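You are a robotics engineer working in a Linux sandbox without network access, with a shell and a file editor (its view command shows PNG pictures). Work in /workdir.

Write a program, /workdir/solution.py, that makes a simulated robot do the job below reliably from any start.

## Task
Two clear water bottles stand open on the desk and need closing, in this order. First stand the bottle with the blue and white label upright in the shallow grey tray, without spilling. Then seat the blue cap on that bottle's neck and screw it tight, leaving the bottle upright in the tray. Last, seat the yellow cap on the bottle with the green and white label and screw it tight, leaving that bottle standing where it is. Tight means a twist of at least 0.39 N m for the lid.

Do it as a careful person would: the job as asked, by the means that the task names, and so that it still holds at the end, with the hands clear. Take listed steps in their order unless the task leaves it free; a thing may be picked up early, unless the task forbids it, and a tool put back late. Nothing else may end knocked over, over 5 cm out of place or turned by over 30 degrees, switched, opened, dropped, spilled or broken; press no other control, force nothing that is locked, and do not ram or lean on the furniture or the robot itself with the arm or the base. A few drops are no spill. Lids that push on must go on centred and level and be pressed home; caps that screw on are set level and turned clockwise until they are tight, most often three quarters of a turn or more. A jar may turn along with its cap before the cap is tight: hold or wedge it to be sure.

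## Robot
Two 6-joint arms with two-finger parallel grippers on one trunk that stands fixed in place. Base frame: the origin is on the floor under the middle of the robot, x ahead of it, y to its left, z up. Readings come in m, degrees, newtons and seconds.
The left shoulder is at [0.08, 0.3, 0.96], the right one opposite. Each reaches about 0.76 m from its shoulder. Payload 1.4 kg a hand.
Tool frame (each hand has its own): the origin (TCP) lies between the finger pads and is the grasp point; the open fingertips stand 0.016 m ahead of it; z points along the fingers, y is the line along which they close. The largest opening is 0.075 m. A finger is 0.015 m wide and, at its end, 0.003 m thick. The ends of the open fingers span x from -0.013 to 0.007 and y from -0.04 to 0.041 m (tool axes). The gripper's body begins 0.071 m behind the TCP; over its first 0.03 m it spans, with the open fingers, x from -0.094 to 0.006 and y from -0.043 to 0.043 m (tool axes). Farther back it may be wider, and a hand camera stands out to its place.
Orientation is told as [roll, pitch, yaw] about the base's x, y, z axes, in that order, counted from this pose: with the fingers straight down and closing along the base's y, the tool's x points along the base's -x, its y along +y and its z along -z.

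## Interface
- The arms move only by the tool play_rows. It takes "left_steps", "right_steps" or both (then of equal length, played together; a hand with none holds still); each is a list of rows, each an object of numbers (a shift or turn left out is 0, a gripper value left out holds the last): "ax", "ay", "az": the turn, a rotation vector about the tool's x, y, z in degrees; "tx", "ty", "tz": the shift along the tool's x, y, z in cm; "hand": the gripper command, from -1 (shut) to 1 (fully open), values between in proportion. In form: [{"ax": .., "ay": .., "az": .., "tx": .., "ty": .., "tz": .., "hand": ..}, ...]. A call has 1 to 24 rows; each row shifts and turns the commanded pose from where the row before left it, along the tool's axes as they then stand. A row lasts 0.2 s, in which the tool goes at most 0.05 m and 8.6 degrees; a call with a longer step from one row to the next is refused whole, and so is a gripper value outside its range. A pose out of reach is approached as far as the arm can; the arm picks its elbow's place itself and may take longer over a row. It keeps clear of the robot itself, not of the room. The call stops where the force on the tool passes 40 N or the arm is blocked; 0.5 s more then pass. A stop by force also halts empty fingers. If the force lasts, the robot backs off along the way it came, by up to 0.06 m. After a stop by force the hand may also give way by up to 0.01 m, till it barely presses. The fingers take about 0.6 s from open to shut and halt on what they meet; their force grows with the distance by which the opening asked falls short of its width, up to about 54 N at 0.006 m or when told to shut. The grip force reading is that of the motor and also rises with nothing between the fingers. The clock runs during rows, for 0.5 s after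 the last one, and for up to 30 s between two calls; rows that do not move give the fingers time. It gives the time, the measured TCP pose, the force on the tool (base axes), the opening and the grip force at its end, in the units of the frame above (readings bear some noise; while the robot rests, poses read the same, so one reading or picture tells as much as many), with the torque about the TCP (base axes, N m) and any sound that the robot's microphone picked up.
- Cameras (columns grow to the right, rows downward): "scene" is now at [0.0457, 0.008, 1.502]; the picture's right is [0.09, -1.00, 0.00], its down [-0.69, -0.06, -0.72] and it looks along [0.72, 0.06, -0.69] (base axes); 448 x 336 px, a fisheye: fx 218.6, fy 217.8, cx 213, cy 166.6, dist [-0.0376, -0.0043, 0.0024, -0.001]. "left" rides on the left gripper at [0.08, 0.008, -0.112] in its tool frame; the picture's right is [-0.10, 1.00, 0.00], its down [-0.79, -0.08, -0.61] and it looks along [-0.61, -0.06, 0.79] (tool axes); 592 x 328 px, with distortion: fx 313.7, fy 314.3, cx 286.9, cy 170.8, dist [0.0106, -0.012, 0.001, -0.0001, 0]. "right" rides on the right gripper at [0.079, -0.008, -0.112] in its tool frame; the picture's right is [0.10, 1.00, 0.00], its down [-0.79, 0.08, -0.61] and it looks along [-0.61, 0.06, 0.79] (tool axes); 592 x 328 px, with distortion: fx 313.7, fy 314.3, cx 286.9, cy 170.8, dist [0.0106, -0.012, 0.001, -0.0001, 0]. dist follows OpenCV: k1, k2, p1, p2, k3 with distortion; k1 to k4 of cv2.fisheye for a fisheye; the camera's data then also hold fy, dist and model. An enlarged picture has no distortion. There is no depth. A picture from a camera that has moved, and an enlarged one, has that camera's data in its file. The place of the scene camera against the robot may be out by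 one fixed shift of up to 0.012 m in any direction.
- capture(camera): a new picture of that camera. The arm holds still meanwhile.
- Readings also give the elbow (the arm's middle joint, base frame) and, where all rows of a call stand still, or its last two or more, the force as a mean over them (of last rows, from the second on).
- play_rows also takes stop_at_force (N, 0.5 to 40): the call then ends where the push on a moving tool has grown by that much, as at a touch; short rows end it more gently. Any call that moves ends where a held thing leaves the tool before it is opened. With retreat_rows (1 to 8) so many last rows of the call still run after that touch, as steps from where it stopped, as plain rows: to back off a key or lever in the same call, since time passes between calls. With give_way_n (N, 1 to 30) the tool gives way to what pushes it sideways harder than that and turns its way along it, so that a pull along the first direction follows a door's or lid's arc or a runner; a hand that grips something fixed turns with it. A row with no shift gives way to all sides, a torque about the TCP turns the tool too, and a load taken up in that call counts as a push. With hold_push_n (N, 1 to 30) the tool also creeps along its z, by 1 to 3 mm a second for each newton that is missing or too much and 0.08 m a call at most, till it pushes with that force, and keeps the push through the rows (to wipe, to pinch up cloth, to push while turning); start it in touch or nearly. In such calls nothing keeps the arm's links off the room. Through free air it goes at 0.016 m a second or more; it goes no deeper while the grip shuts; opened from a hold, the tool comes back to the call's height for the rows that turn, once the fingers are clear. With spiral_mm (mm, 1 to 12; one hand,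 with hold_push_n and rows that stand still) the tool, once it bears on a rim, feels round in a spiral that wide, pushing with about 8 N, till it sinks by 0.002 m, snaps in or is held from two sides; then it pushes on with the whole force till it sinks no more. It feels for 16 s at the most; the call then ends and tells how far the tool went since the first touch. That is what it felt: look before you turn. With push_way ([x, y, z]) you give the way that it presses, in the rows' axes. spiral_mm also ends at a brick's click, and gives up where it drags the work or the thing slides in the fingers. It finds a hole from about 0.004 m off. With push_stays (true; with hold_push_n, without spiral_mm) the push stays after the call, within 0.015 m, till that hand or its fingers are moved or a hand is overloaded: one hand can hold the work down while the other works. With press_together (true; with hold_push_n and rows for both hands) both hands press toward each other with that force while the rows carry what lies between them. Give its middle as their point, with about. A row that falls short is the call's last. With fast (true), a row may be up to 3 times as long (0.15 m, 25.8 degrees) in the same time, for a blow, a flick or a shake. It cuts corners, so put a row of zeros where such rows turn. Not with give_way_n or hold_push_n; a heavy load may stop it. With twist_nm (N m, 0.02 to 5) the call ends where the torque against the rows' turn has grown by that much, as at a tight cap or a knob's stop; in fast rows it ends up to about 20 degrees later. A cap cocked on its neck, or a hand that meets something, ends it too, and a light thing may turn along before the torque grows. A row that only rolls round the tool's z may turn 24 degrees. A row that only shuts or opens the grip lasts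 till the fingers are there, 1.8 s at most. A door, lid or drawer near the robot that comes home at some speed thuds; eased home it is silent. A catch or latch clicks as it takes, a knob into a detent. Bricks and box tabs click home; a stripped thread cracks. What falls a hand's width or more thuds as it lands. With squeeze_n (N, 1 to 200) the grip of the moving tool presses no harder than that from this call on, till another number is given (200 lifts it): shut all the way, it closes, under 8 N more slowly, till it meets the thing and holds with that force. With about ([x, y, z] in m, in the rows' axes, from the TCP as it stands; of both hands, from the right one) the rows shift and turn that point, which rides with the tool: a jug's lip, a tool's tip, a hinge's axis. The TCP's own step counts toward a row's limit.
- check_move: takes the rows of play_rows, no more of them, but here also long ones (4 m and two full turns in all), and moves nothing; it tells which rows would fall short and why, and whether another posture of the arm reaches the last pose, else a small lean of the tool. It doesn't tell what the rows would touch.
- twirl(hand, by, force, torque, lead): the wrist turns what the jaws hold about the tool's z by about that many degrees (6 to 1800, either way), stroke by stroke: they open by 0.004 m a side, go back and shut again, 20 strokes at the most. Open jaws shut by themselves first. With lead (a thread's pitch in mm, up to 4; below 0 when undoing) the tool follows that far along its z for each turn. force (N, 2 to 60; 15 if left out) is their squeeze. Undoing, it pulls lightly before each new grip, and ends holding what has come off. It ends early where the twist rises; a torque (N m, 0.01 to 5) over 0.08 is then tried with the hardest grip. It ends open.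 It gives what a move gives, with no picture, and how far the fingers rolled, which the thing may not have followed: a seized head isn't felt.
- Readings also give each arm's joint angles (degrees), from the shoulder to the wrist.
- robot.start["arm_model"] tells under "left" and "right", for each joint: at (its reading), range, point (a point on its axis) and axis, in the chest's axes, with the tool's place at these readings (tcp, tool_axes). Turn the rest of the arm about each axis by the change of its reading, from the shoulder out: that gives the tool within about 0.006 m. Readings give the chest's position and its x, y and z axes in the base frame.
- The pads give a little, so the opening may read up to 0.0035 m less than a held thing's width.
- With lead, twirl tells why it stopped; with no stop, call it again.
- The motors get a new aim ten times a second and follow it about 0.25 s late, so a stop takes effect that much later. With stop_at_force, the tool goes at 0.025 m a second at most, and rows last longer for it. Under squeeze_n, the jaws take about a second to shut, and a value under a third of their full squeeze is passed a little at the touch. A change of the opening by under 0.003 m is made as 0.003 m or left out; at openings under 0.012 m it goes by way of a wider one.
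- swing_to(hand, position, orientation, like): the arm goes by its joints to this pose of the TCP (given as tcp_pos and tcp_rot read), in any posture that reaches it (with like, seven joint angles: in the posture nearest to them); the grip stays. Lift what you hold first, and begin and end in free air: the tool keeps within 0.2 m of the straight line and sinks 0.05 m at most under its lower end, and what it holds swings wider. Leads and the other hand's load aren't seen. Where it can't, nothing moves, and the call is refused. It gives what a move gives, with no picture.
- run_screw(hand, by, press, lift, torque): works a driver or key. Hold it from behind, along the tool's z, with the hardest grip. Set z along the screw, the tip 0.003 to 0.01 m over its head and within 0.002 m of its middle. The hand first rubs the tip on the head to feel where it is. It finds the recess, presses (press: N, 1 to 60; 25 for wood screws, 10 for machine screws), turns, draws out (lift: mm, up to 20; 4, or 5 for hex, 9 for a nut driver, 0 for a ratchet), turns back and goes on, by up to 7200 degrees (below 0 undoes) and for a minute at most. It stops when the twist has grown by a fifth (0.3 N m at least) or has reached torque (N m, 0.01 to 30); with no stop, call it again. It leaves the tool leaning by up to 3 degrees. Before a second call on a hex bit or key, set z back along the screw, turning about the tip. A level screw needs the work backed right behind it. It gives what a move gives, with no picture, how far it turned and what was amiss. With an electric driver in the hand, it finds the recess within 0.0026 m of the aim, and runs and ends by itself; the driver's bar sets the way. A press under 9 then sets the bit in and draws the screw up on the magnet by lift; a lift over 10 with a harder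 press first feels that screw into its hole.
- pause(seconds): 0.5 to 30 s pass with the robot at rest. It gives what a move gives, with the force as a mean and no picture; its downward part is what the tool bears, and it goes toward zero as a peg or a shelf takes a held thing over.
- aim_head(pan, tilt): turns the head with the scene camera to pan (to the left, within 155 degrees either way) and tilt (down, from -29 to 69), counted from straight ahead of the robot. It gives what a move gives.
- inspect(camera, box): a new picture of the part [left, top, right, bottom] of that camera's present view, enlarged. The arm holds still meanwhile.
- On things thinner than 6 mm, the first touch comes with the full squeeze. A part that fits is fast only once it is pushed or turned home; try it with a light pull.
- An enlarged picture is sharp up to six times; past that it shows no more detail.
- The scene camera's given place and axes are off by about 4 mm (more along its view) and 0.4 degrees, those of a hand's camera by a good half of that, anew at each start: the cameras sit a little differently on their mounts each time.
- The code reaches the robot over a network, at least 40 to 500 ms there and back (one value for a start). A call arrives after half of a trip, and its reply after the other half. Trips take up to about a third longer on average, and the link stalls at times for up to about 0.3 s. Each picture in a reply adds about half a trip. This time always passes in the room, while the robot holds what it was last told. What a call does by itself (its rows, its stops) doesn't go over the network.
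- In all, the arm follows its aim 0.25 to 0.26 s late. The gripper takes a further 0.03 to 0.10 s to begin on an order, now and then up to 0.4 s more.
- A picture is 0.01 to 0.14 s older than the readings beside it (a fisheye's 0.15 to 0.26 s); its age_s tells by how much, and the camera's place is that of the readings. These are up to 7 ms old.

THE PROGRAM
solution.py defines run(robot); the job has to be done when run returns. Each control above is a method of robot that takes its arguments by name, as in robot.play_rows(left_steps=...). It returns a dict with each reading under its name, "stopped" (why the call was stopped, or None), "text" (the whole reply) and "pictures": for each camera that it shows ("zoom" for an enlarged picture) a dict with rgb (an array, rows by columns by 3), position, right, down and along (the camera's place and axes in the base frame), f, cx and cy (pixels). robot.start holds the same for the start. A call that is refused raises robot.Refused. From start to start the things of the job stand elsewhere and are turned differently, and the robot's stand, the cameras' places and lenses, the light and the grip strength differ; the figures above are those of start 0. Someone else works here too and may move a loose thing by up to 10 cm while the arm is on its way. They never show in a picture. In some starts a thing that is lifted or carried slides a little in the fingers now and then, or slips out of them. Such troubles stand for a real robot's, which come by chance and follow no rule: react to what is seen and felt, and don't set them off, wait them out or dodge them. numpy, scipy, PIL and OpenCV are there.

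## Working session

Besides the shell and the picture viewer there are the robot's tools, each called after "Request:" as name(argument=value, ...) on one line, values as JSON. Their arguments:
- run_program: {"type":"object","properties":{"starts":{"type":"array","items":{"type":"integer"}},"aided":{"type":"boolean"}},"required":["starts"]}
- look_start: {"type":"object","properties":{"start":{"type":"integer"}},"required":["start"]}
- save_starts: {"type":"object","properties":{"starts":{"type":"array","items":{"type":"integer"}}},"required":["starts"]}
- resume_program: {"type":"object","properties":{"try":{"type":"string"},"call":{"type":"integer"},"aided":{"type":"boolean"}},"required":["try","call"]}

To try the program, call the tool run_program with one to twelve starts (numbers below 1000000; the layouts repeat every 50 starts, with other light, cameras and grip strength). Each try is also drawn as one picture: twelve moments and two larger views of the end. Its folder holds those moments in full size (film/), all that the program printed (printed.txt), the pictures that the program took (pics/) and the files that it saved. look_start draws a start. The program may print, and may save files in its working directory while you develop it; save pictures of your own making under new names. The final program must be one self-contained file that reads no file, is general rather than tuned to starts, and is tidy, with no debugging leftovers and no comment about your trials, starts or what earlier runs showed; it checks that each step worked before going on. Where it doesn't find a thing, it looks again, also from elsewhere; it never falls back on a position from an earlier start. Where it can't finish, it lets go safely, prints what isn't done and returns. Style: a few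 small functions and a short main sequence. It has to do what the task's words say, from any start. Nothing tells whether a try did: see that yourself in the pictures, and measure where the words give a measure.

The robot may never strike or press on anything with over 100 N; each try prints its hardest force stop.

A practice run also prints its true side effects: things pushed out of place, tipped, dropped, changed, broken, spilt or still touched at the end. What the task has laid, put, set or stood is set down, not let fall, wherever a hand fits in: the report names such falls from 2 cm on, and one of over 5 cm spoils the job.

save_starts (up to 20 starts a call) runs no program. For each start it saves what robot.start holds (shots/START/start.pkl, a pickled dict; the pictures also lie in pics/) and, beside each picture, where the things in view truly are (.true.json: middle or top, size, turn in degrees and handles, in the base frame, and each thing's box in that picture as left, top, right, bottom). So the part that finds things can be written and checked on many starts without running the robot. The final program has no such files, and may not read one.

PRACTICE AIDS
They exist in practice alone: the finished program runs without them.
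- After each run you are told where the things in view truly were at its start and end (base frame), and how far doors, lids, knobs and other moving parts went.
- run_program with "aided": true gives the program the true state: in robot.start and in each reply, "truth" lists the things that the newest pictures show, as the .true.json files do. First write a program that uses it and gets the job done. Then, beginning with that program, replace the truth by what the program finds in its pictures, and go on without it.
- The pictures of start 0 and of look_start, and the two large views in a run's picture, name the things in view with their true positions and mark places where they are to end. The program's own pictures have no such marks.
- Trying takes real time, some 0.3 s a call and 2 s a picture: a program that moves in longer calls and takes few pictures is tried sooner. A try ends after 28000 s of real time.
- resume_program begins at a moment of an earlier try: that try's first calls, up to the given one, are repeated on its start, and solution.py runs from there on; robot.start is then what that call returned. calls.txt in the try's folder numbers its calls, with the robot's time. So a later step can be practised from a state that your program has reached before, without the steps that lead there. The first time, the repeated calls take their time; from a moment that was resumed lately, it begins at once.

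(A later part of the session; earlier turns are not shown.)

```bash
cd /workdir && cat src/a_geom.py src/b_arm.py
```

```text
"""Stands the blue bottle in the tray, then screws the caps onto the blue and the green bottle.

One hand steadies a bottle while the other, leaning outwards for reach, turns the cap about the
neck in short strokes. The scene camera finds the things; the hand cameras guide the last stretch.
"""
from contextlib import suppress
from functools import partial

import cv2
import numpy as np
from scipy.ndimage import map_coordinates
from scipy.spatial.transform import Rotation

UP = np.array([0.0, 0.0, 1.0])
FINGERS_DOWN = np.diag([-1.0, 1.0, -1.0])

# Sizes of the things (m); heights on a bottle count from its foot.
DESK = 0.76
BOTTLE_R, BOTTLE_H = 0.032, 0.213
LABEL_Z, LABEL_H, STRIPE = 0.0895, 0.0475, 0.0018
RING_Z, RING_H, RING_R, RING_TOP_R = 0.2015, 0.0037, 0.015, 0.0137
CAP_R, CAP_EDGE, CAP_H = 0.0152, 0.0008, 0.0124
TRAY_L, TRAY_W, TRAY_H, TRAY_FLOOR = 0.15, 0.08, 0.012, 0.003
CAP_OF = {'blue': 'blue', 'green': 'yellow'}  # by the colour of the label


class Trouble(Exception):
    """A step did not work out."""


# ---------------------------------------------------------------- geometry

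def turn(vector):
    return Rotation.from_rotvec(vector).as_matrix()


def turn_of(matrix):
    return Rotation.from_matrix(matrix).as_rotvec()


def unit(v):
    return v / np.linalg.norm(v, axis=-1, keepdims=True)


def tool_axes(heading, lean):
    """Axes of a hand whose fingers lean from straight down towards a heading (degrees)."""
    return Rotation.from_euler('ZY', [heading, -lean], degrees=True).as_matrix() @ FINGERS_DOWN


def level(heading):
    return np.array([np.cos(np.radians(heading)), np.sin(np.radians(heading)), 0.0])


def between(a, b, step=0.02, angle=5.0):
    """Poses along the straight way from pose a to pose b, without a."""
    spin = turn_of(b[1] @ a[1].T)
    n = int(max(np.linalg.norm(b[0] - a[0]) / step, np.degrees(np.linalg.norm(spin)) / angle)) + 1
    return [(a[0] + (b[0] - a[0]) * k / n, turn(spin * k / n) @ a[1]) for k in range(1, n + 1)]


def swung(pose, centre, degrees):
    """The pose turned about the upright line through centre."""
    spin = turn(np.radians(degrees) * UP)
    return centre + spin @ (pose[0] - centre), spin @ pose[1]


def shifted(pose, shift):
    return pose[0] + shift, pose[1]


# ---------------------------------------------------------------- arm model

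BASE = {'left': np.array([0.06, 0.3, 0.96]), 'right': np.array([0.06, -0.3, 0.96])}
OTHER = {'left': 'right', 'right': 'left'}
SHOULDER, UPPER, FORE, FORE_BEND, WRIST, HAND, CRANK = 0.02, 0.264, 0.2523, 13.76, 0.0737, 0.167, 0.043
LOWEST = np.array([-100.0, -80.0, FORE_BEND, -88.0, -88.0, -118.0])
HIGHEST = np.array([100.0, 118.0, 165.0, 88.0, 88.0, 118.0])
# Balls (x, y, z, radius in the tool frame) that cover the hand with its camera, and one shut finger.
HAND_BALLS = np.array([(-0.043, 0, z, 0.036) for z in (-0.167, -0.135, -0.105)]
                      + [(x, y, -0.084, 0.021) for x in (-0.076, -0.044, -0.012) for y in (-0.025, 0.025)]
                      + [(-0.088, 0, -0.115, 0.024), (0.012, 0, -0.12, 0.012), (0.045, 0, -0.12, 0.012),
                         (0.087, 0, -0.12, 0.02)])
FINGER_BALLS = np.array([(x, 0.025, -0.068, 0.017) for x in (-0.068, -0.04, -0.01)]
                        + [(-0.045, 0.012, -0.044, 0.016), (-0.014, 0.014, -0.042, 0.016),
                           (-0.015, 0.006, -0.018, 0.013), (-0.002, 0.002, 0.006, 0.008)])
WIDE, NARROW = 0.075, 0.046  # openings for a bottle and for a cap
BERTH = 0.1


def joints_for(side, poses):
    """Joint angles (heading, shoulder, elbow, wrist pitch, wrist yaw, roll) per pose; a straight elbow out of reach."""
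    p, axes = np.array([a for a, _ in poses]), np.array([a for _, a in poses])
    wrist = p - HAND * axes[:, :, 2] - CRANK * axes[:, :, 0] - BASE[side]
    heading = np.arctan2(wrist[:, 1], wrist[:, 0])
    local = turn(-heading[:, None] * UP) @ axes
    pitch = np.arctan2(local[:, 0, 2], local[:, 2, 2]) % (2 * np.pi)
    yaw = np.arcsin(np.clip(local[:, 1, 2], -1, 1))
    rest = Rotation.from_euler('YX', np.c_[pitch, -yaw]).inv().as_matrix() @ local
    out = np.hypot(wrist[:, 0], wrist[:, 1]) - SHOULDER - WRIST * np.sin(pitch)
    high = wrist[:, 2] - WRIST * np.cos(pitch)
    cosine = (out ** 2 + high ** 2 - UPPER ** 2 - FORE ** 2) / (2 * UPPER * FORE)
    bend = np.arccos(np.clip(cosine, -1, 1))
    shoulder = np.arctan2(out, high) - np.arctan2(FORE * np.sin(bend), UPPER + FORE * np.cos(bend))
    elbow = bend + np.radians(FORE_BEND)
    roll = np.arctan2(rest[:, 1, 0], rest[:, 0, 0])
    return np.degrees(np.c_[heading, shoulder, elbow, pitch - shoulder - elbow, yaw, roll])


def skeleton(side, joints):
    """Per row of joint angles: the points from shoulder to hand root, the wrist motor, and the tool's pose."""
    heading, shoulder, elbow, pitch, yaw, roll = np.radians(np.atleast_2d(joints)).T
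    out = np.c_[np.cos(heading), np.sin(heading), 0 * heading]

    def link(angle):
        return np.sin(angle)[:, None] * out + np.cos(angle)[:, None] * UP

    total = shoulder + elbow + pitch
    links = [BASE[side] + SHOULDER * out, UPPER * link(shoulder),
             FORE * link(shoulder + elbow - np.radians(FORE_BEND)), WRIST * link(total)]
    points = np.cumsum(links, axis=0)
    axes = Rotation.from_euler('ZYX', np.c_[heading, total, -yaw]).as_matrix() @ turn(roll[:, None] * UP)
    motor = points[3] + 0.06 * link(total - np.pi / 2)
    return points, motor, points[3] + HAND * axes[:, :, 2] + CRANK * axes[:, :, 0], axes


def poses_of(side, joints):
    return list(zip(*skeleton(side, joints)[2:]))


def arm_balls(side, joints, opening):
    """Balls (x, y, z, radius) that cover the arm, per row of joint angles."""
    points, motor, p, axes = skeleton(side, joints)
    links = [points[i] + t * (points[i + 1] - points[i]) for i in (0, 1) for t in (0.2, 0.4, 0.6, 0.8, 1)]
    finger = FINGER_BALLS + [0, opening / 2, 0, 0]
    shape = np.vstack([HAND_BALLS, finger, finger * [1, -1, 1, 1]])
    hand = p[:, None] + shape[:, :3] @ axes.transpose(0, 2, 1)
    centres = np.concatenate([np.stack(links + [motor], axis=1), hand], axis=1)
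    radii = np.r_[np.full(len(links) + 1, 0.045), shape[:, 3]]
    return np.dstack([centres, np.broadcast_to(radii, centres.shape[:2])])


def bottle_balls(foot):
    shape = [(z, 0.034) for z in np.arange(0.02, 0.15, 0.025)] + [(0.175, 0.024), (0.2, 0.02)]
    return np.array([[*(foot + z * UP), r] for z, r in shape])


def gap(balls, obstacles):
    """Least distance between each row's balls and the obstacle balls."""
    d = np.linalg.norm(balls[:, :, None, :3] - obstacles[:, :3], axis=-1)
    return (d - balls[:, :, None, 3] - obstacles[:, 3]).min(axis=(1, 2))


def slack(joints):
    """Degrees left to the nearest joint limit, per row; those of the stretched elbow count for less."""
    return np.minimum((joints - LOWEST) / [1, 1, 3.5, 1, 1, 1], HIGHEST - joints).min(axis=1)


def room(side, joints, opening, obstacles):
    """Clearance of the arm per row of joint angles; -1 where it is out of reach or too near the desk."""
    balls = arm_balls(side, joints, opening)
    bulky = balls[:, balls[0, :, 3] > 0.015]
    above_desk = (bulky[:, :, 2] - bulky[:, :, 3]).min(axis=1) > DESK + 0.015
    return np.where((slack(joints) > 1) & above_desk, gap(balls, obstacles), -1)


def bearing(side, point):
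    return np.degrees(np.arctan2(*(point - BASE[side])[1::-1]))


def merit(side, poses, opening, obstacles):
    """How good a run of poses is: its clearance up to a comfortable one, less for nearness to joint limits."""
    joints = joints_for(side, poses)
    return min(room(side, joints, opening, obstacles).min(), 0.04) - 0.002 * max(0.0, 12 - slack(joints).min())


def joint_line(corners):
    rows = [np.linspace(a, b, int(np.max(np.abs(b - a) * [1.5, 1.5, 1.2, 1, 1, 1]) / 4.5) + 2)[1:]
            for a, b in zip(corners, corners[1:])]
    return np.vstack(rows)


def route(side, start, goal, opening, obstacles):
    """Joint angles from start to goal, with the arm lifted at either end as far as a wide berth is worth it."""
    lifts = [np.array([0, -shoulder, elbow, 0, 0, 0])
             for shoulder, elbow in ((0, 0), (15, 0), (30, 0), (45, 0), (20, 20), (40, 20), (0, -20), (20, -20))]
    ways = [joint_line([start, start + first, goal + last, goal]) for first in lifts for last in lifts]
    way = min(ways, key=lambda way: np.sum(1 + (BERTH / (np.maximum(room(side, way, opening, obstacles), 0) + 0.01)) ** 3))
    rooms = room(side, np.vstack([start, way]), opening, obstacles)
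    log('  route', side, len(way), mm([rooms[0], rooms.min(), rooms[-1]]))
    if rooms.min() < min(0.02, rooms[0] - 0.005, rooms[-1] - 0.005):
        raise Trouble(f'the {side} arm has no clear way')
    return way
```

```bash
cd /workdir && cat src/c_see.py
```

```text
# ---------------------------------------------------------------- seeing

COARSE, FINE = (0.003, 0.0015, 0.0008), (0.002, 0.001, 0.0004)


def camera_pose(picture):
    axes = np.array([picture[k] for k in ('right', 'down', 'along')], float).T
    return np.array(picture['position'], float), Rotation.from_matrix(axes).as_matrix()


class View:
    """An undistorted picture with its camera, as maps of how blue, yellow, green, white or dark grey it is."""

    def __init__(self, picture):
        self.position, self.axes = camera_pose(picture)
        self.f, self.centre = picture['f'], np.array([picture['cx'], picture['cy']])
        r, g, b = cv2.split(cv2.GaussianBlur(picture['rgb'].astype(np.float32), (0, 0), 0.7))
        total = r + g + b + 80
        self.maps = {'blue': 5 * np.maximum(b - r, 0) / total,
                     'yellow': 5.5 * np.maximum(np.minimum(r, g) - b, 0) / total,
                     'green': 10 * np.maximum(g - np.maximum(r, b), 0) / total,
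                     'white': 1.5 * np.log(np.minimum(np.minimum(r, g), b) + 30),
                     'grey': 8 * (b - r) / total - np.log(r + 30)}

    def pixels(self, points):
        p = (points - self.position) @ self.axes
        return self.centre + self.f * p[..., :2] / np.maximum(p[..., 2:], 1e-3)

    def sample(self, tone, points):
        return map_coordinates(self.maps[tone], np.moveaxis(self.pixels(points), -1, 0)[::-1], order=1, cval=np.nan)

    def facing(self, places, ups):
        """For each place, axes (rows) that point towards the camera, sideways and up."""
        side = unit(np.cross(ups, self.position - places))
        return np.stack([np.cross(side, ups), side, np.broadcast_to(ups, side.shape)], axis=1)

    def match(self, shape, places, axes):
        """Per place and edge of the shape: how well the picture shows that edge there (-1 to 1)."""
        edges = [self.sample(tone, places[:, None] + a @ axes) - self.sample(tone, places[:, None] + b @ axes)
                 for tone, a, b in shape]
        return np.column_stack([np.tanh(np.nan_to_num(edge)).mean(axis=1) for edge in edges])

    def box(self, place, depth, across):
        """Half edges of a box that is so deep along the line of sight to a place, and so wide across it."""
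        along = unit(place - self.position)
        side = unit(np.cross(along, UP))
        return np.array([depth * along, across * side, across * np.cross(along, side)])


# A shape is a list of edges (tone, points just inside, points just outside), `reach` off the true edge.
# Round shapes are told in the axes that face the camera.

def arc(radius, height, first=-65, last=65, count=12):
    a = np.radians(np.linspace(first, last, count))
    return np.c_[radius * np.cos(a), radius * np.sin(a), np.full(count, height)]


def flanks(radius, low, high):
    return np.vstack([arc(radius, z, -84, 84, 2) for z in np.linspace(low, high, 4)])


def cap_shape(tone, reach):
    top, side, r = CAP_H / 2, CAP_H / 2 - 0.003, CAP_R - CAP_EDGE
    return [(tone, arc(r - reach, reach - top), arc(r + reach, -reach - top)),
            (tone, arc(r - reach, top - reach, 120, 240), arc(r + reach, top + reach, 120, 240)),
            (tone, flanks(CAP_R - reach, -side, side), flanks(CAP_R + reach, -side, side))]


def ring_shape(tone, reach):
    inward, top = min(reach, RING_H / 2), RING_H / 2
    return [(tone, arc(RING_R - inward / 2, inward - top), arc(RING_R + reach / 2, -reach - top)),
            (tone, arc(RING_TOP_R + inward / 2, top - inward), arc(RING_TOP_R - reach / 2, top + reach)),
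            (tone, flanks(RING_R - inward, -top / 2, top / 2), flanks(RING_R + reach, -top / 2, top / 2))]


def label_shape(tone, reach, side=0):
    """The whole label, or only its left (-1) or right (1) half."""
    low, high = -LABEL_H / 2, LABEL_H / 2
    edges = [(tone, arc(BOTTLE_R, low + reach), arc(BOTTLE_R, low - reach)),
             ('white', arc(BOTTLE_R, high - reach), arc(BOTTLE_R, high + min(reach, STRIPE / 2))),
             ('white', flanks(BOTTLE_R - reach, -0.008, 0.012), flanks(BOTTLE_R + reach, -0.008, 0.012))]
    return [(colour, a[side * a[:, 1] >= 0], b[side * b[:, 1] >= 0]) for colour, a, b in edges]


def bottle_shape(label, reach, side=0):
    """The label, which is its middle, and the ring below the neck."""
    rise = (RING_Z - LABEL_Z) * UP
    ring = ring_shape(CAP_OF[label], reach)
    return label_shape(label, reach, side) + [(tone, a + rise, b + rise) for tone, a, b in (ring[0], ring[2])]


def tray_shape(towards, reach):
    """The tray's outline: the foot of the walls that face the camera, and the top of the others."""
    edges = []
    for out, along in (([1, 0, 0], [0, 1, 0]), ([0, 1, 0], [1, 0, 0])):
        half = np.array([TRAY_L, TRAY_W, 0]) / 2
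        for way in np.array([out, np.negative(out)]):
            line = way * half + np.linspace(-0.8, 0.8, 12)[:, None] * half * along
            line[:, 2] = 0 if towards @ way > 0 else TRAY_H
            edges.append(('grey', line - reach * way, line + reach * way))
    return edges


# Per kind of round thing: its shape, the radius that a picture of it takes in, and how finely it is fitted.
KINDS = {'cap': (cap_shape, 0.022, FINE), 'ring': (ring_shape, 0.022, FINE),
         'bottle': (bottle_shape, 0.1, COARSE)}


def support(edges):
    """One score per row of edge qualities, which prefers all edges fairly seen to a few well seen."""
    return np.sqrt(np.maximum(edges + 0.03, 0)).mean(axis=1)


def evolve(score, size, reaches, count=120):
    """The point of the cube ±1 that scores best, by differential evolution with ever finer edges."""
    rng = np.random.default_rng(0)
    crowd = rng.uniform(-1, 1, (6000, size))
    crowd = crowd[np.argsort(-score(crowd, reaches[0]))[:count]]
    for reach, rounds in zip(reaches, (8, 15, 60)):
        scores = score(crowd, reach)
        for _ in range(rounds):
            lead = crowd[rng.choice(np.argsort(-scores)[:count // 6], count)]
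            a, b = crowd[rng.integers(count, size=(2, count))]
            young = np.clip(crowd + rng.uniform(0.3, 0.9, (count, 1)) * (lead - crowd + a - b), -1, 1)
            trial = score(young, reach)
            crowd[trial > scores] = young[trial > scores]
            scores = np.maximum(trial, scores)
    return crowd[np.argmax(scores)]


def fit(view, shape, place, box, tilt, reaches):
    """Middle, axis and edge qualities of a round shape within a box round a place, tilted by up to `tilt`."""
    def poses(x):
        places = place + x[:, :3] @ box
        return places, view.facing(places, unit(UP + np.radians(tilt) * x[:, 3:] @ np.eye(3)[:2]))

    best = poses(evolve(lambda x, reach: support(view.match(shape(reach), *poses(x))), 5, reaches)[None])
    return best[0][0], best[1][0, 2], view.match(shape(reaches[-1]), *best)[0]


def fit_tray(view, place, spread):
    """Middle, lengthwise direction and edge qualities of the tray near a place."""
    def poses(x):
        return place + x * [spread, spread, 0], turn(-0.6 * x[:, 2:] * UP)

    shape = partial(tray_shape, view.position - place)
    best = poses(evolve(lambda x, reach: view.match(shape(reach), *poses(x)).mean(axis=1), 3, COARSE)[None])
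    return best[0][0], best[1][0, 0], view.match(shape(COARSE[0]), *best)[0]
```

```bash
cd /workdir && cat src/d_move.py src/e_rig.py src/f_find.py
```

```text
# ---------------------------------------------------------------- moving

PARK = np.array([12.0, -25.0, 110.0, 55.0, 0.0, 0.0])
STIFFNESS = np.array([80, 80, 100, 10, 10, 10]) / np.degrees(1) ** 2  # N m per square degree
FRICTION = np.array([0.15, 0.6, 0.4, 0.4, 0.3, 0.25])  # degrees by which each joint trails


def row(start, end):
    step = np.r_[100 * (end[0] - start[0]) @ start[1], np.degrees(turn_of(start[1].T @ end[1]))]
    return dict(zip(('tx', 'ty', 'tz', 'ax', 'ay', 'az'), step.tolist()))


class Arm:
    """One arm. Its command runs ahead of its aim by what friction and load take from the soft joints,
    and its camera tells how far the hand truly is from where it is read."""

    def __init__(self, rig, side):
        self.rig, self.side = rig, side
        self.settle()
        self.sense, self.trim = np.zeros(6), np.zeros(6)  # per joint: the way it last moved, its learnt lag
        self.offset, self.skew = np.zeros(3), np.eye(3)
        self.cap_from = None  # the colour of the cap that it holds, the place it took it from and its lean there

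    def settle(self):
        """Takes the measured pose for the commanded one, as the robot does at a stop."""
        self.command, self.target = self.reading, self.joints
        self.weight = 0.0  # borne by the hand (N); below zero it presses down

    def read(self, name):
        return self.rig.reply[f'{self.side}_{name}']

    @property
    def reading(self):
        axes = Rotation.from_euler('xyz', self.read('tcp_rot'), degrees=True).as_matrix() @ FINGERS_DOWN
        return np.array(self.read('tcp_pos')), axes

    @property
    def joints(self):
        return joints_for(self.side, [self.reading])[0]

    @property
    def pose(self):
        return self.corrected(self.reading)

    @property
    def aim(self):
        return self.corrected(poses_of(self.side, self.target)[0])

    def corrected(self, pose):
        return pose[0] + self.offset, pose[1] @ self.skew

    def point(self, held):
        return self.pose[0] + self.pose[1] @ held

    def in_hand(self, point):
        return (point - self.pose[0]) @ self.pose[1]

    def joints_at(self, poses):
        return joints_for(self.side, [(p - self.offset, axes @ self.skew.T) for p, axes in poses])

    def send(self, rows, **options):
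        self.rig.reply = self.rig.robot.play_rows(**{f'{self.side}_steps': rows}, **options)
        return self.rig.reply['stopped']

    def lead(self, joints, weight):
        """Makes these joint angles the target, and gives those that have to be commanded for it."""
        self.sense = np.clip(self.sense + (joints - self.target) / 0.2, -1, 1)
        self.target, self.weight = joints, weight
        heights = skeleton(self.side, joints + np.vstack([np.zeros(6), np.eye(6)]))[2][:, 2]
        sag = weight * (heights[1:] - heights[0]) / STIFFNESS
        return joints + self.trim + sag + self.sense * FRICTION * (1 + abs(weight) / 12)

    def play(self, joints, weight=None, **options):
        """Moves through rows of joint angles while the load changes to `weight`; says if the twist ended it."""
        weights = np.linspace(self.weight, self.weight if weight is None else weight, len(joints) + 1)[1:]
        way = poses_of(self.side, [self.lead(*pair) for pair in zip(joints, weights)])
        way = [pose for a, b in zip([self.command] + way, way) for pose in between(a, b, 0.04, 8)]
        for first in range(0, len(way), 24):
            part = way[first:first + 24]
            stopped = self.send([row(a, b) for a, b in zip([self.command] + part, part)], **options)
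            if stopped:
                for arm in self.rig.arms.values():
                    arm.settle()
                if 'torque grew' in stopped:
                    return True
                raise Trouble(f'the {self.side} arm was {stopped.split(";")[0]}')
            self.command = part[-1]
        return False

    def go(self, pose, step=0.015):
        self.play(self.joints_at(between(self.aim, pose, step)))

    def shift(self, shift, step=0.015):
        self.go(shifted(self.aim, shift), step)

    def bear(self, weight):
        self.play([self.target] * 6, weight)

    def reach(self, pose, tolerance=0.001):
        """Goes to a pose nearby and trims the joints until the hand is on it."""
        self.go(pose)
        for _ in range(4):
            miss = self.target - self.joints
            log('    reach', mm(self.aim[0] - self.pose[0]), miss.round(1), 'trim', self.trim.round(1))
            if np.linalg.norm(self.aim[0] - self.pose[0]) < tolerance and np.abs(miss).max() < 700 * tolerance:
                return
            self.sense = np.clip(self.sense + miss / 0.5, -1, 1)
            self.trim = np.clip(self.trim + 0.6 * miss, -2, 2)
            self.play([self.target])

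    def land(self):
        """Lowers the hand until something holds it up."""
        for _ in range(10):
            self.shift(-0.004 * UP, 0.002)
            if self.pose[0][2] - self.aim[0][2] > 0.005:
                return
        raise Trouble(f'the {self.side} hand meets nothing')

    def travel(self, goal):
        """Goes to the goal joint angles by a way that keeps clear of the bottles and the other arm."""
        self.trim = np.zeros(6)
        obstacles = self.rig.obstacles(self.side) - [*self.offset, 0]
        self.play(route(self.side, self.target, goal, self.read('gripper_width'), obstacles))

    def park(self, joints=PARK):
        """Goes to joint angles that are told for the left arm, and drops what the camera had corrected."""
        goal = joints * ([1, 1, 1, 1, 1, 1] if self.side == 'left' else [-1, 1, 1, 1, -1, -1])
        if np.abs(goal - self.target).max() > 0.01:
            self.travel(goal)
            p, axes = self.command  # rows are relative, so each stop leaves an error; an absolute move ends it
            angles = Rotation.from_matrix(axes @ FINGERS_DOWN).as_euler('xyz', degrees=True)
            with suppress(self.rig.robot.Refused):
                self.rig.reply = self.rig.robot.swing_to(hand=self.side, position=p.tolist(),
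                                                         orientation=angles.tolist(), like=self.read('joint angles'))
            log('  park miss', (self.target - self.joints).round(1))
        self.offset, self.skew = np.zeros(3), np.eye(3)

    def grip(self, opening, **options):
        """Sets the fingers to an opening (m) and gives the width they reach."""
        self.send([{'hand': float(np.clip(2 * opening / WIDE - 1, -1, 1))}], **options)
        return self.read('gripper_width')

    def see(self, kind, tone, place, depth, across, tilt=4):
        """The middle and axis of a thing that should be near a place, as the hand's camera shows them."""
        shape, radius, reaches = KINDS[kind]
        view = self.rig.look(self.side, place, radius + across)
        middle, up, quality = fit(view, partial(shape, tone), place, view.box(place, depth, across), tilt, reaches)
        log(f'  see {kind} [{LAST["spy"].n}]', mm(middle - place), np.degrees(up[:2]).round(1), quality.round(2), 'tool', mm((middle - self.pose[0]) @ self.pose[1]), 'off', mm(self.offset), np.degrees(turn_of(self.skew)).round(1))
        if quality.mean() < 0.2:
            raise Trouble(f'the {tone} {kind} is not where it was')
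        return middle, up

    def align(self, kind, tone, place, doubt, tilt, trust):
        """Corrects the hand's pose until a thing shows at its place and, as far as its axis is trusted, upright."""
        middle, up = self.see(kind, tone, place, doubt, doubt, tilt)
        (p, axes), righting = self.pose, turn(trust * np.cross(up, UP))
        self.skew = self.skew @ axes.T @ righting @ axes
        self.offset = self.offset + place - p - righting @ (middle - p)
        return np.linalg.norm(middle - place)

    def home_in(self, kind, tone, place, far, near, trust):
        """Goes to a thing by a far and a near pose, and corrects the hand's pose from both."""
        self.travel(self.joints_at([far])[0])
        self.align(kind, tone, place, 0.035, 8, trust)
        for _ in range(4):
            self.reach(near, 0.0015)
            if self.align(kind, tone, place, 0.012, 4, 0.7 * trust) < 0.007:
                return
        raise Trouble(f'the {self.side} hand cannot make out the {tone} {kind}')


# ---------------------------------------------------------------- the robot and what it knows of the desk

class Rig:
    """The robot with its arms and cameras, where bottles and loose caps were last seen, and which caps are on."""

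    def __init__(self, robot):
        self.robot, self.reply = robot, robot.start
        self.arms = {side: Arm(self, side) for side in BASE}
        self.lenses = dict(robot.start['pictures'])
        self.mounts = {}
        for side, arm in self.arms.items():
            (p, axes), (position, camera) = arm.reading, camera_pose(self.lenses[side])
            self.mounts[side] = (position - p) @ axes, axes.T @ camera
        self.feet, self.caps, self.capped = {}, {}, set()

    def unfold(self):
        """Lifts both arms straight up, parks them and turns the head to the desk."""
        for arm in self.arms.values():
            arm.play(joint_line([arm.target, arm.target + [0, -35, 0, 0, 0, 0]]))
            arm.park()
        self.reply = self.robot.aim_head(pan=0, tilt=52)
        self.reply = self.robot.pause(seconds=1.5)
        self.lenses['scene'] = self.robot.capture(camera='scene')['pictures']['scene']

    def bottles(self, but=None):
        return [bottle_balls(foot) for label, foot in self.feet.items() if label != but]

    def obstacles(self, side, but=None):
        other = self.arms[OTHER[side]]
        return np.vstack(self.bottles(but) + [arm_balls(other.side, other.joints, other.read('gripper_width'))[0]])

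    def zoom(self, camera, pixel, half):
        size = np.array(self.lenses[camera]['rgb'].shape[1::-1])
        half = np.clip(half, 28, size.min() / 2)
        middle = np.clip(pixel + [self.lenses[camera]['cx'], self.lenses[camera]['cy']], half, size - half)
        box = np.r_[middle - half, middle + half].astype(int).tolist()
        return View(self.robot.inspect(camera=camera, box=box)['pictures']['zoom'])

    def look(self, camera, place, radius):
        """An enlarged picture of all that lies within a radius of a place."""
        f = self.lenses[camera]['f']
        if camera == 'scene':
            position, axes = camera_pose(self.lenses[camera])
            ray = (place - position) @ axes
            distance = np.linalg.norm(ray)
            return self.zoom(camera, f * np.arccos(ray[2] / distance) * unit(ray[:2]), f * radius / distance)
        (p, tool), (read_p, read_tool) = self.arms[camera].pose, self.arms[camera].reading
        ray = ((place - p) @ tool - self.mounts[camera][0]) @ self.mounts[camera][1]
        view = self.zoom(camera, f * ray[:2] / max(ray[2], 0.01), f * radius / np.linalg.norm(ray))
        view.position, view.axes = p + tool @ read_tool.T @ (view.position - read_p), tool @ read_tool.T @ view.axes
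        return view


# ---------------------------------------------------------------- finding things

TILES = np.array([(0.5, y, DESK + 0.04) for y in (-0.3, 0.0, 0.3)])
LOOKOUTS = np.array([(5.0, -5.0, 95.0, 80.0, -25.0, 0.0), (-25.0, 5.0, 85.0, 80.0, 15.0, 0.0)])


def likely_places(views, shape, height, facing=True, count=3):
    """The few places, at a height over the desk, where the shape fits best."""
    grid = np.stack(np.meshgrid(np.arange(0.26, 0.78, 0.003), np.arange(-0.5, 0.5, 0.003), DESK + height), -1)
    grid = grid.reshape(-1, 3)
    scores = np.zeros(len(grid))
    for view in views:
        shown = np.all(np.abs(view.pixels(grid) / view.maps['blue'].shape[::-1] - 0.5) < 0.5, axis=1)
        edges = view.match(shape, grid[shown], view.facing(grid[shown], UP) if facing else np.eye(3))
        scores[shown] = np.maximum(scores[shown], edges.mean(axis=1) + edges.min(axis=1))
    places = []
    for _ in range(count):
        places.append(grid[np.argmax(scores)])
        scores[np.linalg.norm(grid - places[-1], axis=1) < 0.03] = 0
    return places


def find_bottle(label, rig, camera, views):
    """The foot and the axis of a bottle, or None."""
    for place in likely_places(views, bottle_shape(label, 0.003), LABEL_Z):
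        view = rig.look(camera, place + 0.03 * UP, 0.12)
        middle, up, quality = fit(view, partial(bottle_shape, label), place, np.diag([0.02, 0.02, 0]), 6, COARSE)
        log('  find', label, mm(middle), np.degrees(up[:2]).round(1), quality.round(2))
        if np.all(quality > [0.08, 0.15, -1, 0.35, -1]):
            return middle - LABEL_Z * UP, up
    return None


def find_cap(tone, rig, camera, views):
    """The middle of a cap that lies on the desk, or None."""
    for place in likely_places(views, cap_shape(tone, 0.003), CAP_H / 2):
        view = rig.look(camera, place, 0.05)
        middle, _, quality = fit(view, partial(cap_shape, tone), place, np.diag([0.012, 0.012, 0]), 0, COARSE)
        log('  find cap', tone, mm(middle), quality.round(2))
        if quality.min() > 0.15 and quality.mean() > 0.38:
            return middle
    return None


def find_tray(rig, camera, views):
    """The middle of the tray and its lengthwise direction, or None."""
    for place in likely_places(views, tray_shape(np.array([-1, 1, 0]), 0.004), 0, facing=False):
        middle, along, quality = fit_tray(rig.look(camera, place, 0.11), place, 0.02)
        log('  find tray', mm(middle), along.round(3), quality.round(2))
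        if np.all(np.sort(quality)[1:] > [0.3, 0.6, 0.6]):
            return middle, along
    return None


def overview(rig, camera='scene'):
    return [rig.look(camera, place, 0.24) for place in TILES]


def look_from(arm, lookout, finder):
    """Looks for a thing with a hand's camera, which takes its bearings from the nearest bottle."""
    arm.park(lookout)
    for label in sorted(arm.rig.feet, key=lambda name: np.linalg.norm(arm.rig.feet[name] - arm.pose[0]))[:1]:
        with suppress(Trouble):
            arm.align('bottle', label, arm.rig.feet[label] + LABEL_Z * UP, 0.045, 8, 1)
    found = finder(arm.rig, arm.side, overview(arm.rig, arm.side))
    arm.park()
    return found


def search(rig, views, name, finder):
    """What the finder finds in the head's pictures or, failing that, from the hands' lookouts."""
    found = finder(rig, 'scene', views)
    for lookout in LOOKOUTS:
        for arm in rig.arms.values():
            if found is None:
                found = look_from(arm, lookout, finder)
    if found is None:
        raise Trouble(f'the {name} is not to be seen')
    return found


def survey(rig):
    """Pictures of the desk; notes where the bottles stand and where loose caps show."""
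    views = overview(rig)
    rig.feet.clear()
    for label in CAP_OF:
        rig.feet[label], _ = search(rig, views, f'{label} bottle', partial(find_bottle, label))
        cap = None if label in rig.capped else find_cap(CAP_OF[label], rig, 'scene', views)
        if cap is not None:
            rig.caps[CAP_OF[label]] = cap
    return views
```

```bash
cd /workdir && cat src/g_bottle.py src/h_cap.py
```

```text
# ---------------------------------------------------------------- handling a bottle

HOLDS = [(75, 0.1), (80, 0.11), (85, 0.12), (90, 0.13)]  # lean of the hand and height of its grip
STANDOFF, CARRY_HEIGHT, BOTTLE_WEIGHT = 0.1, 0.024, 4.7
STRETCH = 4  # poses, a centimetre apart, between two looks at a carried bottle


def hold_pose(foot, heading, hold, back=0.0):
    return foot + hold[1] * UP - back * level(heading), tool_axes(heading, hold[0])


def coming(foot, heading, hold):
    """The far, the near and the last pose on the way to a hold; only from low holds is the whole label in view."""
    return [hold_pose(foot, heading, HOLDS[0], STANDOFF), hold_pose(foot, heading, min(hold, HOLDS[1]), 0.055),
            hold_pose(foot, heading, hold)]


def hold_options(side, foot, hold, obstacles):
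    """Merit and heading of the ways in which a hand can come to a bottle; the less awkward the better."""
    ahead = bearing(side, foot)
    return [(merit(side, coming(foot, ahead + off, hold), WIDE, obstacles)
             - 1e-4 * (abs(off) + 2 * (hold[0] - HOLDS[0][0])), ahead + off) for off in range(-70, 71, 5)]


def grip_bottle(arm, label, heading, hold):
    """Brings the open hand round a bottle, guided by its camera, and closes it."""
    foot = arm.rig.feet[label]
    far, near, last = coming(foot, heading, hold)
    arm.grip(WIDE)
    arm.home_in('bottle', label, foot + LABEL_Z * UP, far, near, 0.8)
    arm.reach(last, 0.0015)
    width = arm.grip(0, squeeze_n=45); log('  width', width, 'miss', mm(arm.aim[0] - arm.pose[0]))
    if not 0.052 < width < 0.068:
        raise Trouble(f'the {arm.side} hand missed the {label} bottle')


def at_bottle(arm):
    """Whether the hand is down in the posture for holding a bottle."""
    return arm.aim[1][2, 2] > -0.4 and arm.aim[0][2] < DESK + BOTTLE_H


def release_bottle(arm):
    arm.grip(WIDE)
    arm.play([arm.target], 0.0)
    arm.shift(-STANDOFF * unit(arm.aim[1][:, 2] * [1, 1, 0]))


def carrying(start, goal, headings, hold, bulge):
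    """Poses that carry a bottle from one foot place to another, on a way that bulges sideways."""
    side, stretches = np.cross(UP, unit(goal - start)), int(np.linalg.norm(goal - start) / (0.01 * STRETCH)) + 1
    return [hold_pose(start + t * (goal - start) + bulge * np.sin(np.pi * t) * side + CARRY_HEIGHT * UP,
                      headings[0] + t * (headings[1] - headings[0]), hold)
            for t in np.linspace(0, 1, stretches * STRETCH + 1)]


def plan_carry(rig, goal):
    """The arm, its heading at the blue bottle, its hold, and its way to the goal, where the head must see it."""
    foot, plans = rig.feet['blue'], []
    sight = np.degrees(np.arctan2(goal[1], goal[0]))
    for side in BASE:
        obstacles = rig.obstacles(side, but='blue')
        for hold in HOLDS[:2]:
            take, first = max(hold_options(side, foot, hold, obstacles))
            put, last = max((score - 3e-4 * max(0, 75 - abs(heading - sight)), heading)
                            for score, heading in hold_options(side, goal, hold, obstacles))
            for bulge in (0, -0.06, 0.06, -0.12, 0.12):
                way = carrying(foot, goal, (first, last), hold, bulge)
                passing = min(np.linalg.norm((p - rig.feet['green'])[:2]) for p, _ in way) - 2 * BOTTLE_R
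                scores = [take, put, min(passing, merit(side, way, WIDE, obstacles)) - 0.05 * abs(bulge)]
                plans.append((min(scores) + 0.1 * sum(scores), side, first, hold, way))
    score, side, heading, hold, way = max(plans, key=lambda plan: plan[0])
    log('carry plan', round(score, 4), side, heading - bearing(side, foot), hold, mm(way[len(way)//2][0] - (way[0][0] + way[-1][0]) / 2))
    if score < 0:
        raise Trouble('there is no room to carry the blue bottle')
    return rig.arms[side], heading, hold, way


def slide(arm, hold):
    """How far the carried bottle has slid down in the fingers, by its label; 0.03 where that or its weight is gone."""
    drops = np.linspace(-0.01, 0.03, 81)
    places = arm.pose[0] + (LABEL_Z - hold[1] - drops)[:, None] * UP
    view = arm.rig.look(arm.side, places[-1], 0.05)
    edge = view.match(label_shape('blue', 0.001)[:1], places, view.facing(places, UP))[:, 0]
    log('  slide', mm(drops[np.argmax(edge)]), edge.max().round(2), 'miss', mm(arm.aim[0] - arm.pose[0]), arm.read('gripper_width'))
    borne = arm.pose[0][2] - arm.aim[0][2] < 0.011
    return drops[np.argmax(edge)] if borne and edge.max() > 0.15 else drops[-1]


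def set_down(arm, height):
    """Lowers the bottle until the hand is at this height over the desk, hands its weight over and lets go."""
    arm.shift((DESK + height - 0.002 - arm.aim[0][2]) * UP, 0.003)
    arm.bear(-0.5)
    arm.grip(WIDE)
    arm.bear(0)


def off_tray(tray, place):
    """How far a place lies outside the tray's edge."""
    middle, along = tray
    return max(abs((place - middle) @ along) - TRAY_L / 2, abs((place - middle) @ np.cross(UP, along)) - TRAY_W / 2)


def carry(arm, hold, way, tray):
    """Carries the bottle in short stretches and gives how far it has slid; if far, it is set down off the tray."""
    off = np.array([off_tray(tray, p) for p, _ in way])
    clear = np.flatnonzero(off >= min(off.max(), BOTTLE_R + 0.015))
    for at in range(0, len(way), STRETCH):
        drop = slide(arm, hold)
        if drop > 0.012:
            nearest = clear[np.argmin(abs(clear - (at - STRETCH / 2)))]
            arm.go(shifted(way[nearest], (at not in clear) * drop * UP), 0.008)
            set_down(arm, hold[1] + drop)
            raise Trouble('the blue bottle slid in the fingers')
        arm.play(arm.joints_at([shifted(pose, drop * UP) for pose in way[at:at + STRETCH + 1]]))
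    return drop


def centre_over_tray(arm, height, tray):
    """Moves the bottle, held at this height, until the head sees it upright over the tray; says if it does."""
    for _ in range(4):
        label = arm.pose[0] + (LABEL_Z - height) * UP
        view = arm.rig.look('scene', label - 0.02 * UP, 0.15)
        seen, _, edges = fit_tray(view, tray[0], 0.02)
        half = partial(bottle_shape, 'blue', side=view.facing(label[None], UP)[0, 1] @ arm.pose[1][:, 2])
        middle, up, quality = fit(view, half, label, view.box(label, 0.002, 0.025), 7, COARSE)
        log('  over: tray', mm(seen - tray[0]), edges.round(2), 'bottle', mm(middle - label), np.degrees(up[:2]).round(1), quality.round(2)); peek2(arm.rig)
        if np.sort(edges)[2] < 0.5 or np.any(quality < [0.04, 0.08, -1, 0.4, -1]):
            return False
        miss = (seen - middle + LABEL_Z * up) * [1, 1, 0]
        if abs(miss @ np.cross(UP, tray[1])) < 0.003 and abs(miss @ tray[1]) < 0.015 and up[2] > 0.998:
            return True
        righting = turn(0.6 * np.cross(up, UP))
        arm.reach((arm.pose[0] + miss + height * (righting @ up - up), righting @ arm.pose[1]), 0.002)
    return False


def stand_in_tray(rig):
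    """Stands the blue bottle in the tray, unless the head sees that it does so already."""
    views = survey(rig)
    tray = search(rig, views, 'tray', find_tray)
    log('  placed', mm(rig.feet['blue'] - tray[0])); peek2(rig)
    if off_tray(tray, rig.feet['blue']) < 0.006 - BOTTLE_R:
        return True
    arm, heading, hold, way = plan_carry(rig, tray[0])
    grip_bottle(arm, 'blue', heading, hold)
    arm.bear(BOTTLE_WEIGHT)
    arm.go(way[0], 0.003); peek2(rig, True)
    drop = carry(arm, hold, way, tray)
    if not centre_over_tray(arm, hold[1] + drop, tray):
        set_down(arm, hold[1] + carry(arm, hold, way[::-1], tray))
        raise Trouble('the blue bottle and the tray are not where they should be')
    set_down(arm, hold[1] + drop + TRAY_FLOOR); peek2(rig, True)
    rig.feet['blue'] = tray[0]
    return False


# ---------------------------------------------------------------- handling a cap

LEAN = 35  # of the hand that screws
ABOVE = 0.06


def cap_pose(centre, heading, lean, back=0.0):
    """The pose with the fingertips on the desk round a cap, drawn back along the fingers."""
    axes = tool_axes(heading, lean)
    return centre + 0.011 * (UP - np.sin(np.radians(lean)) * level(heading)) - back * axes[:, 2], axes


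def plan_pick(arm, centre, leans):
    """Merit, heading and lean of the roomiest way to take a cap."""
    obstacles, ahead = arm.rig.obstacles(arm.side), bearing(arm.side, centre)
    return max((merit(arm.side, [cap_pose(centre, ahead + off, lean, back) for back in (0, ABOVE / 2, ABOVE)],
                      NARROW, obstacles) - 1e-4 * abs(off), ahead + off, lean)
               for lean in leans for off in range(-120, 121, 5))


def holds_cap(arm):
    return abs(arm.read('gripper_width') - 2 * CAP_R) < 0.003


def check_cap_held(arm, tone):
    if not holds_cap(arm):
        raise Trouble(f'the {tone} cap is not in the {arm.side} hand')


def grip_cap(arm, tone, centre, heading, lean):
    """Closes the fingers on a cap, guided by the hand's camera; gives its middle in the tool frame."""
    grasp = cap_pose(centre, heading, lean)
    arm.grip(NARROW)
    arm.home_in('cap', tone, centre, cap_pose(centre, heading, lean, ABOVE), cap_pose(centre, heading, lean, 0.025), 0.8)
    arm.reach(shifted(grasp, 0.007 * UP))
    arm.go(shifted(grasp, -0.003 * UP), 0.003)
    log('  touch', mm(arm.aim[0] - arm.pose[0]))
    held = arm.in_hand(arm.see('cap', tone, centre, 0, 0.008)[0])
    if np.linalg.norm(held - (centre - grasp[0]) @ grasp[1]) > 0.007:
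        raise Trouble(f'the {arm.side} hand missed the {tone} cap')
    arm.grip(0, squeeze_n=200)
    check_cap_held(arm, tone)
    return held


def take_cap(arm, tone, centre, plan):
    """Picks a cap off the desk; gives its middle in the tool frame."""
    score, heading, lean = plan
    log('pick plan', arm.side, round(score, 4), round(heading - bearing(arm.side, centre)), lean)
    if score < 0:
        raise Trouble(f'there is no room to take the {tone} cap')
    held = grip_cap(arm, tone, centre, heading, lean)
    arm.cap_from = tone, centre, lean
    arm.go(cap_pose(centre, heading, lean, ABOVE), 0.008)
    check_cap_held(arm, tone)
    return held


def put_cap(arm, tone, centre, lean):
    """Lays the cap that was taken with this lean down on the desk."""
    _, heading, _ = plan_pick(arm, centre, [lean])
    above = cap_pose(centre, heading, lean, ABOVE)
    arm.travel(arm.joints_at([above])[0])
    arm.reach(cap_pose(centre, heading, lean, 0.02), 0.002)
    arm.land()
    log('  put', mm(arm.pose[0] - cap_pose(centre, heading, lean)[0]))
    arm.grip(NARROW + 0.01)
    arm.cap_from, arm.rig.caps[tone] = None, centre
    arm.go(above)


def free_spots(rig):
    """Places for a cap on the strip of desk between the two bottles."""
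    first, second = rig.feet.values()
    spots = [first + t * (second - first) + [ahead, 0, CAP_H / 2] for t in np.linspace(0.2, 0.8, 7) for ahead in (0, 0.05)]
    return [spot for spot in spots if min(np.linalg.norm(spot - first), np.linalg.norm(spot - second)) > 0.09]


def fetch_cap(driver, tone, views):
    """Takes a cap with the lean for screwing; where there is no room for that, it is first moved into the open."""
    rig = driver.rig
    centre = rig.caps.pop(tone) if tone in rig.caps else search(rig, views, f'{tone} cap', partial(find_cap, tone))
    direct = plan_pick(driver, centre, [LEAN])
    if direct[0] < 0.012:
        plan, side = max((plan_pick(arm, centre, range(-30, 61, 10)), arm.side) for arm in rig.arms.values())
        if plan[0] > direct[0] + 0.005:
            arm, lean = rig.arms[side], plan[2]
            spot = max(free_spots(rig), default=centre,
                       key=lambda spot: plan_pick(arm, spot, [lean])[0] + plan_pick(driver, spot, [LEAN])[0])
            take_cap(arm, tone, centre, plan)
            put_cap(arm, tone, spot, lean)
            arm.park()
            centre = rig.caps.pop(tone)
            direct = plan_pick(driver, centre, [LEAN])
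    return take_cap(driver, tone, centre, direct)
```

```bash
cd /workdir && cat src/i_close.py src/j_main.py
```

```text
# ---------------------------------------------------------------- closing a bottle

STROKE, TWIST = 50, 0.6  # degrees, N m
ON_RIM, SEATED = 0.0205, 0.0135  # height of the cap's middle over the ring's
USUAL_HOLD = np.array([0.001, 0.0, 0.013])


def over_neck(ring, held, heading, rise):
    axes = tool_axes(heading, LEAN)
    return ring + rise * UP - axes @ held, axes


def plan_closing(driver, label):
    """The heading at which the driving hand begins its strokes, and the other hand's heading and hold."""
    rig, holder = driver.rig, OTHER[driver.side]
    foot, plans = rig.feet[label], []
    holds = sorted(((score, heading, hold) for hold in HOLDS
                    for score, heading in hold_options(holder, foot, hold, rig.obstacles(holder, but=label))))
    for score, heading, hold in holds[-30:]:
        holding = arm_balls(holder, joints_for(holder, [hold_pose(foot, heading, hold)]), WIDE)[0]
        for off in range(-50, 51, 10):
            start = bearing(driver.side, foot) + off + STROKE / 2
            poses = [over_neck(foot + RING_Z * UP, USUAL_HOLD, start - part * STROKE, rise)
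                     for part in (0, 0.5, 1) for rise in (0, 0.05)]
            turning = merit(driver.side, poses, NARROW, np.vstack(rig.bottles(label) + [holding])) - 1e-4 * abs(off)
            plans.append((min(score, turning) + 0.2 * (score + turning), start, heading, hold))
    log('close plan', round(max(plans)[0], 4), round(max(plans)[1] - bearing(driver.side, foot) - STROKE / 2), round(max(plans)[2] - bearing(holder, foot)), max(plans)[3])
    if max(plans)[0] < -0.005:
        raise Trouble(f'there is no room to close the {label} bottle')
    return max(plans)[1:]


def line_up(arm, tone, ring, held, heading):
    """Brings the cap over the neck, guided by the hand's camera; gives its middle in the tool frame."""
    aside = shifted(over_neck(ring, held, heading, 0.05), 0.05 * level(heading + 90) - 0.03 * level(heading))
    check_cap_held(arm, tone)
    arm.home_in('ring', tone, ring, aside, over_neck(ring, held, heading, 0.037), 0.25)
    check_cap_held(arm, tone)
    return arm.in_hand(arm.see('cap', tone, arm.point(held), 0, 0.01, 10)[0])


def ring_from_cap(arm, tone, held):
    """The way from the held cap to the ring, taken to be equally far ahead, and the line of sight to the ring."""
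    check_cap_held(arm, tone)
    place = arm.point(held)
    view = arm.rig.look(arm.side, place - 0.01 * UP, 0.036)
    cap, up, quality = fit(view, partial(cap_shape, tone), place, view.box(place, 0, 0.008) * [[0], [1], [0.35]], 10, FINE)
    box = view.facing(cap[None], UP)[0] * [[0], [0.008], [0.012]]
    ring, _, edges = fit(view, partial(ring_shape, tone), cap - 0.0185 * UP, box, 3, FINE)
    log(f'  gap [{LAST["spy"].n}] left/down', mm([(cap - ring) @ view.facing(cap[None], UP)[0][1] * -1, (cap - ring)[2]]), 'cap', mm(cap - place), np.degrees(up[:2]).round(1), quality.round(2), edges.round(2), 'z', mm(place[2]), 'miss', mm(arm.aim[0] - arm.pose[0]))
    if min(quality.mean(), edges.mean()) < 0.2:
        raise Trouble(f'the {tone} cap is not over the neck')
    return ring - cap, unit(ring - view.position)


def rub(arm):
    """Bears down a little more and goes round in shrinking circles."""
    pose = shifted(arm.aim, -0.003 * UP)
    arm.play(arm.joints_at([shifted(pose, 0.005 * min(8 * t, 1 - t) * level(1080 * t)) for t in np.linspace(0, 1, 46)]))


def seat(arm, tone, ring, held, heading):
    """Sets the cap down and rubs it round until it drops onto the neck.

    One camera tells distance poorly, but a cap that rests on the rim is at a known height over the ring,
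    which fixes the ring on its line of sight.
    """
    aim, rim = ring + 0.004 * level(heading), 0.0
    for _ in range(7):
        arm.reach(over_neck(aim, held, heading, ON_RIM + 0.008), 0.0015)
        arm.go(over_neck(aim, held, heading, ON_RIM + 0.002), 0.002)
        arm.land()
        rim = max(rim, arm.point(held)[2]); log('  landed', mm(arm.point(held)[2]), mm(arm.aim[0] - arm.pose[0]))
        rub(arm)
        way, sight = ring_from_cap(arm, tone, held); peek(arm.rig, 'sweep', ring, [], heading)
        if rim - arm.point(held)[2] > 0.003 and -way[2] < (ON_RIM + SEATED) / 2:
            return arm.go(shifted(arm.pose, -0.006 * UP), 0.002)
        arm.shift(0.016 * UP, 0.004)
        aim = aim + way - sight * (way[2] + ON_RIM) / sight[2]
        aim[2] = rim - ON_RIM
    raise Trouble(f'the {tone} cap does not go onto the neck')


def stroke(arm, centre, home):
    """Turns the cap clockwise about its middle, which ends over `home`; gives the angle and whether it came tight."""
    pose, before = arm.aim, arm.pose[1]
    drift = (home - centre) * [1, 1, 0] - 0.002 * UP
    way = [shifted(swung(pose, centre, -t * STROKE), t * drift) for t in np.linspace(0, 1, 14)[1:]]
    tight = arm.play(arm.joints_at(way), twist_nm=TWIST)
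    return -np.degrees(turn_of(arm.pose[1] @ before.T)[2]), tight


def regrip(arm, tone, centre, heading, angle):
    """Lets go of the cap, swings back by an angle and takes it again; gives its middle, also in the tool frame."""
    arm.grip(NARROW + 0.006)
    grasp = cap_pose(centre - 0.003 * UP, heading, LEAN)
    arm.play(arm.joints_at([swung(grasp, centre, -t * angle) for t in np.linspace(1, 0, 8)]))
    centre, _ = arm.see('cap', tone, centre, 0.003, 0.01)
    arm.reach(cap_pose(centre - 0.003 * UP, heading, LEAN), 0.0015)
    held = arm.in_hand(centre) * [1, 0, 1]
    arm.grip(0)
    check_cap_held(arm, tone)
    return centre, held


def screw_tight(arm, tone, held, heading):
    """Turns the seated cap stroke by stroke until the twist stops two strokes running."""
    peek(arm.rig, 'seated', arm.pose[0], arm.rig.arms.values(), heading)
    centre = home = arm.point(held)
    was_tight = False
    for _ in range(14):
        angle, tight = stroke(arm, centre, home)
        log('  stroke', round(angle), tight, arm.read('gripper_width')); peek(arm.rig, 'turned', home, arm.rig.arms.values(), heading)
        way, _ = ring_from_cap(arm, tone, held)
        if tight and was_tight:
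            return way
        was_tight = tight
        centre, held = regrip(arm, tone, centre, heading, angle)
    raise Trouble(f'the {tone} cap does not come tight')


def close_bottle(label, rig):
    """Seats a bottle's cap, unless it sits there already, and screws it tight while the other hand holds the bottle."""
    tone, views = CAP_OF[label], survey(rig)
    leftmost = max(rig.feet, key=lambda name: rig.feet[name][1])
    driver = rig.arms['left' if label == leftmost else 'right']
    ring = rig.feet[label] + (RING_Z + (TRAY_FLOOR if label == 'blue' else 0)) * UP
    held = None if label in rig.capped else fetch_cap(driver, tone, views)
    driver.park()
    start, heading, hold = plan_closing(driver, label)
    grip_bottle(rig.arms[OTHER[driver.side]], label, heading, hold)
    if held is None:
        rig.capped.remove(label)
        held = grip_cap(driver, tone, ring + SEATED * UP, start, LEAN)
    else:
        held = line_up(driver, tone, ring, held, start)
        seat(driver, tone, ring, held, start)
    rig.capped.add(label)
    driver.cap_from = None
    screw_tight(driver, tone, held, start)
    return True


# ---------------------------------------------------------------- the job

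def clear_hand(arm):
    """Lays down or lets go of what the hand holds, and parks the arm."""
    if arm.cap_from is not None and holds_cap(arm):
        put_cap(arm, *arm.cap_from)
    elif at_bottle(arm):
        release_bottle(arm)
    elif np.abs(arm.target[1:4] - PARK[1:4]).max() > 1:
        arm.grip(NARROW + 0.006)
        arm.shift(-0.04 * arm.aim[1][:, 2])
    arm.cap_from = None
    arm.park()


def attempt(rig, step, tries=5):
    """Does a step until it reports success, with the hands cleared after each go."""
    for _ in range(tries):
        done = False
        try:
            done = step(rig)
        except (Trouble, rig.robot.Refused) as trouble:
            print('trying again:', trouble); log('TROUBLE', trouble)
        for arm in sorted(rig.arms.values(), key=at_bottle):
            clear_hand(arm)
        if done:
            return True
    return False


def run(robot):
    steps = [('stand the blue bottle in the tray', stand_in_tray),
             ('close the blue bottle', partial(close_bottle, 'blue')),
             ('close the green bottle', partial(close_bottle, 'green'))]
    rig = Rig(robot)
    rig.unfold()
    while steps and attempt(rig, steps[0][1]):
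        steps.pop(0)
    print('not done: ' + '; '.join(name for name, _ in steps) if steps else 'all done'); peek(rig, 'end', rig.feet.get('green', UP) + RING_Z * UP)
```

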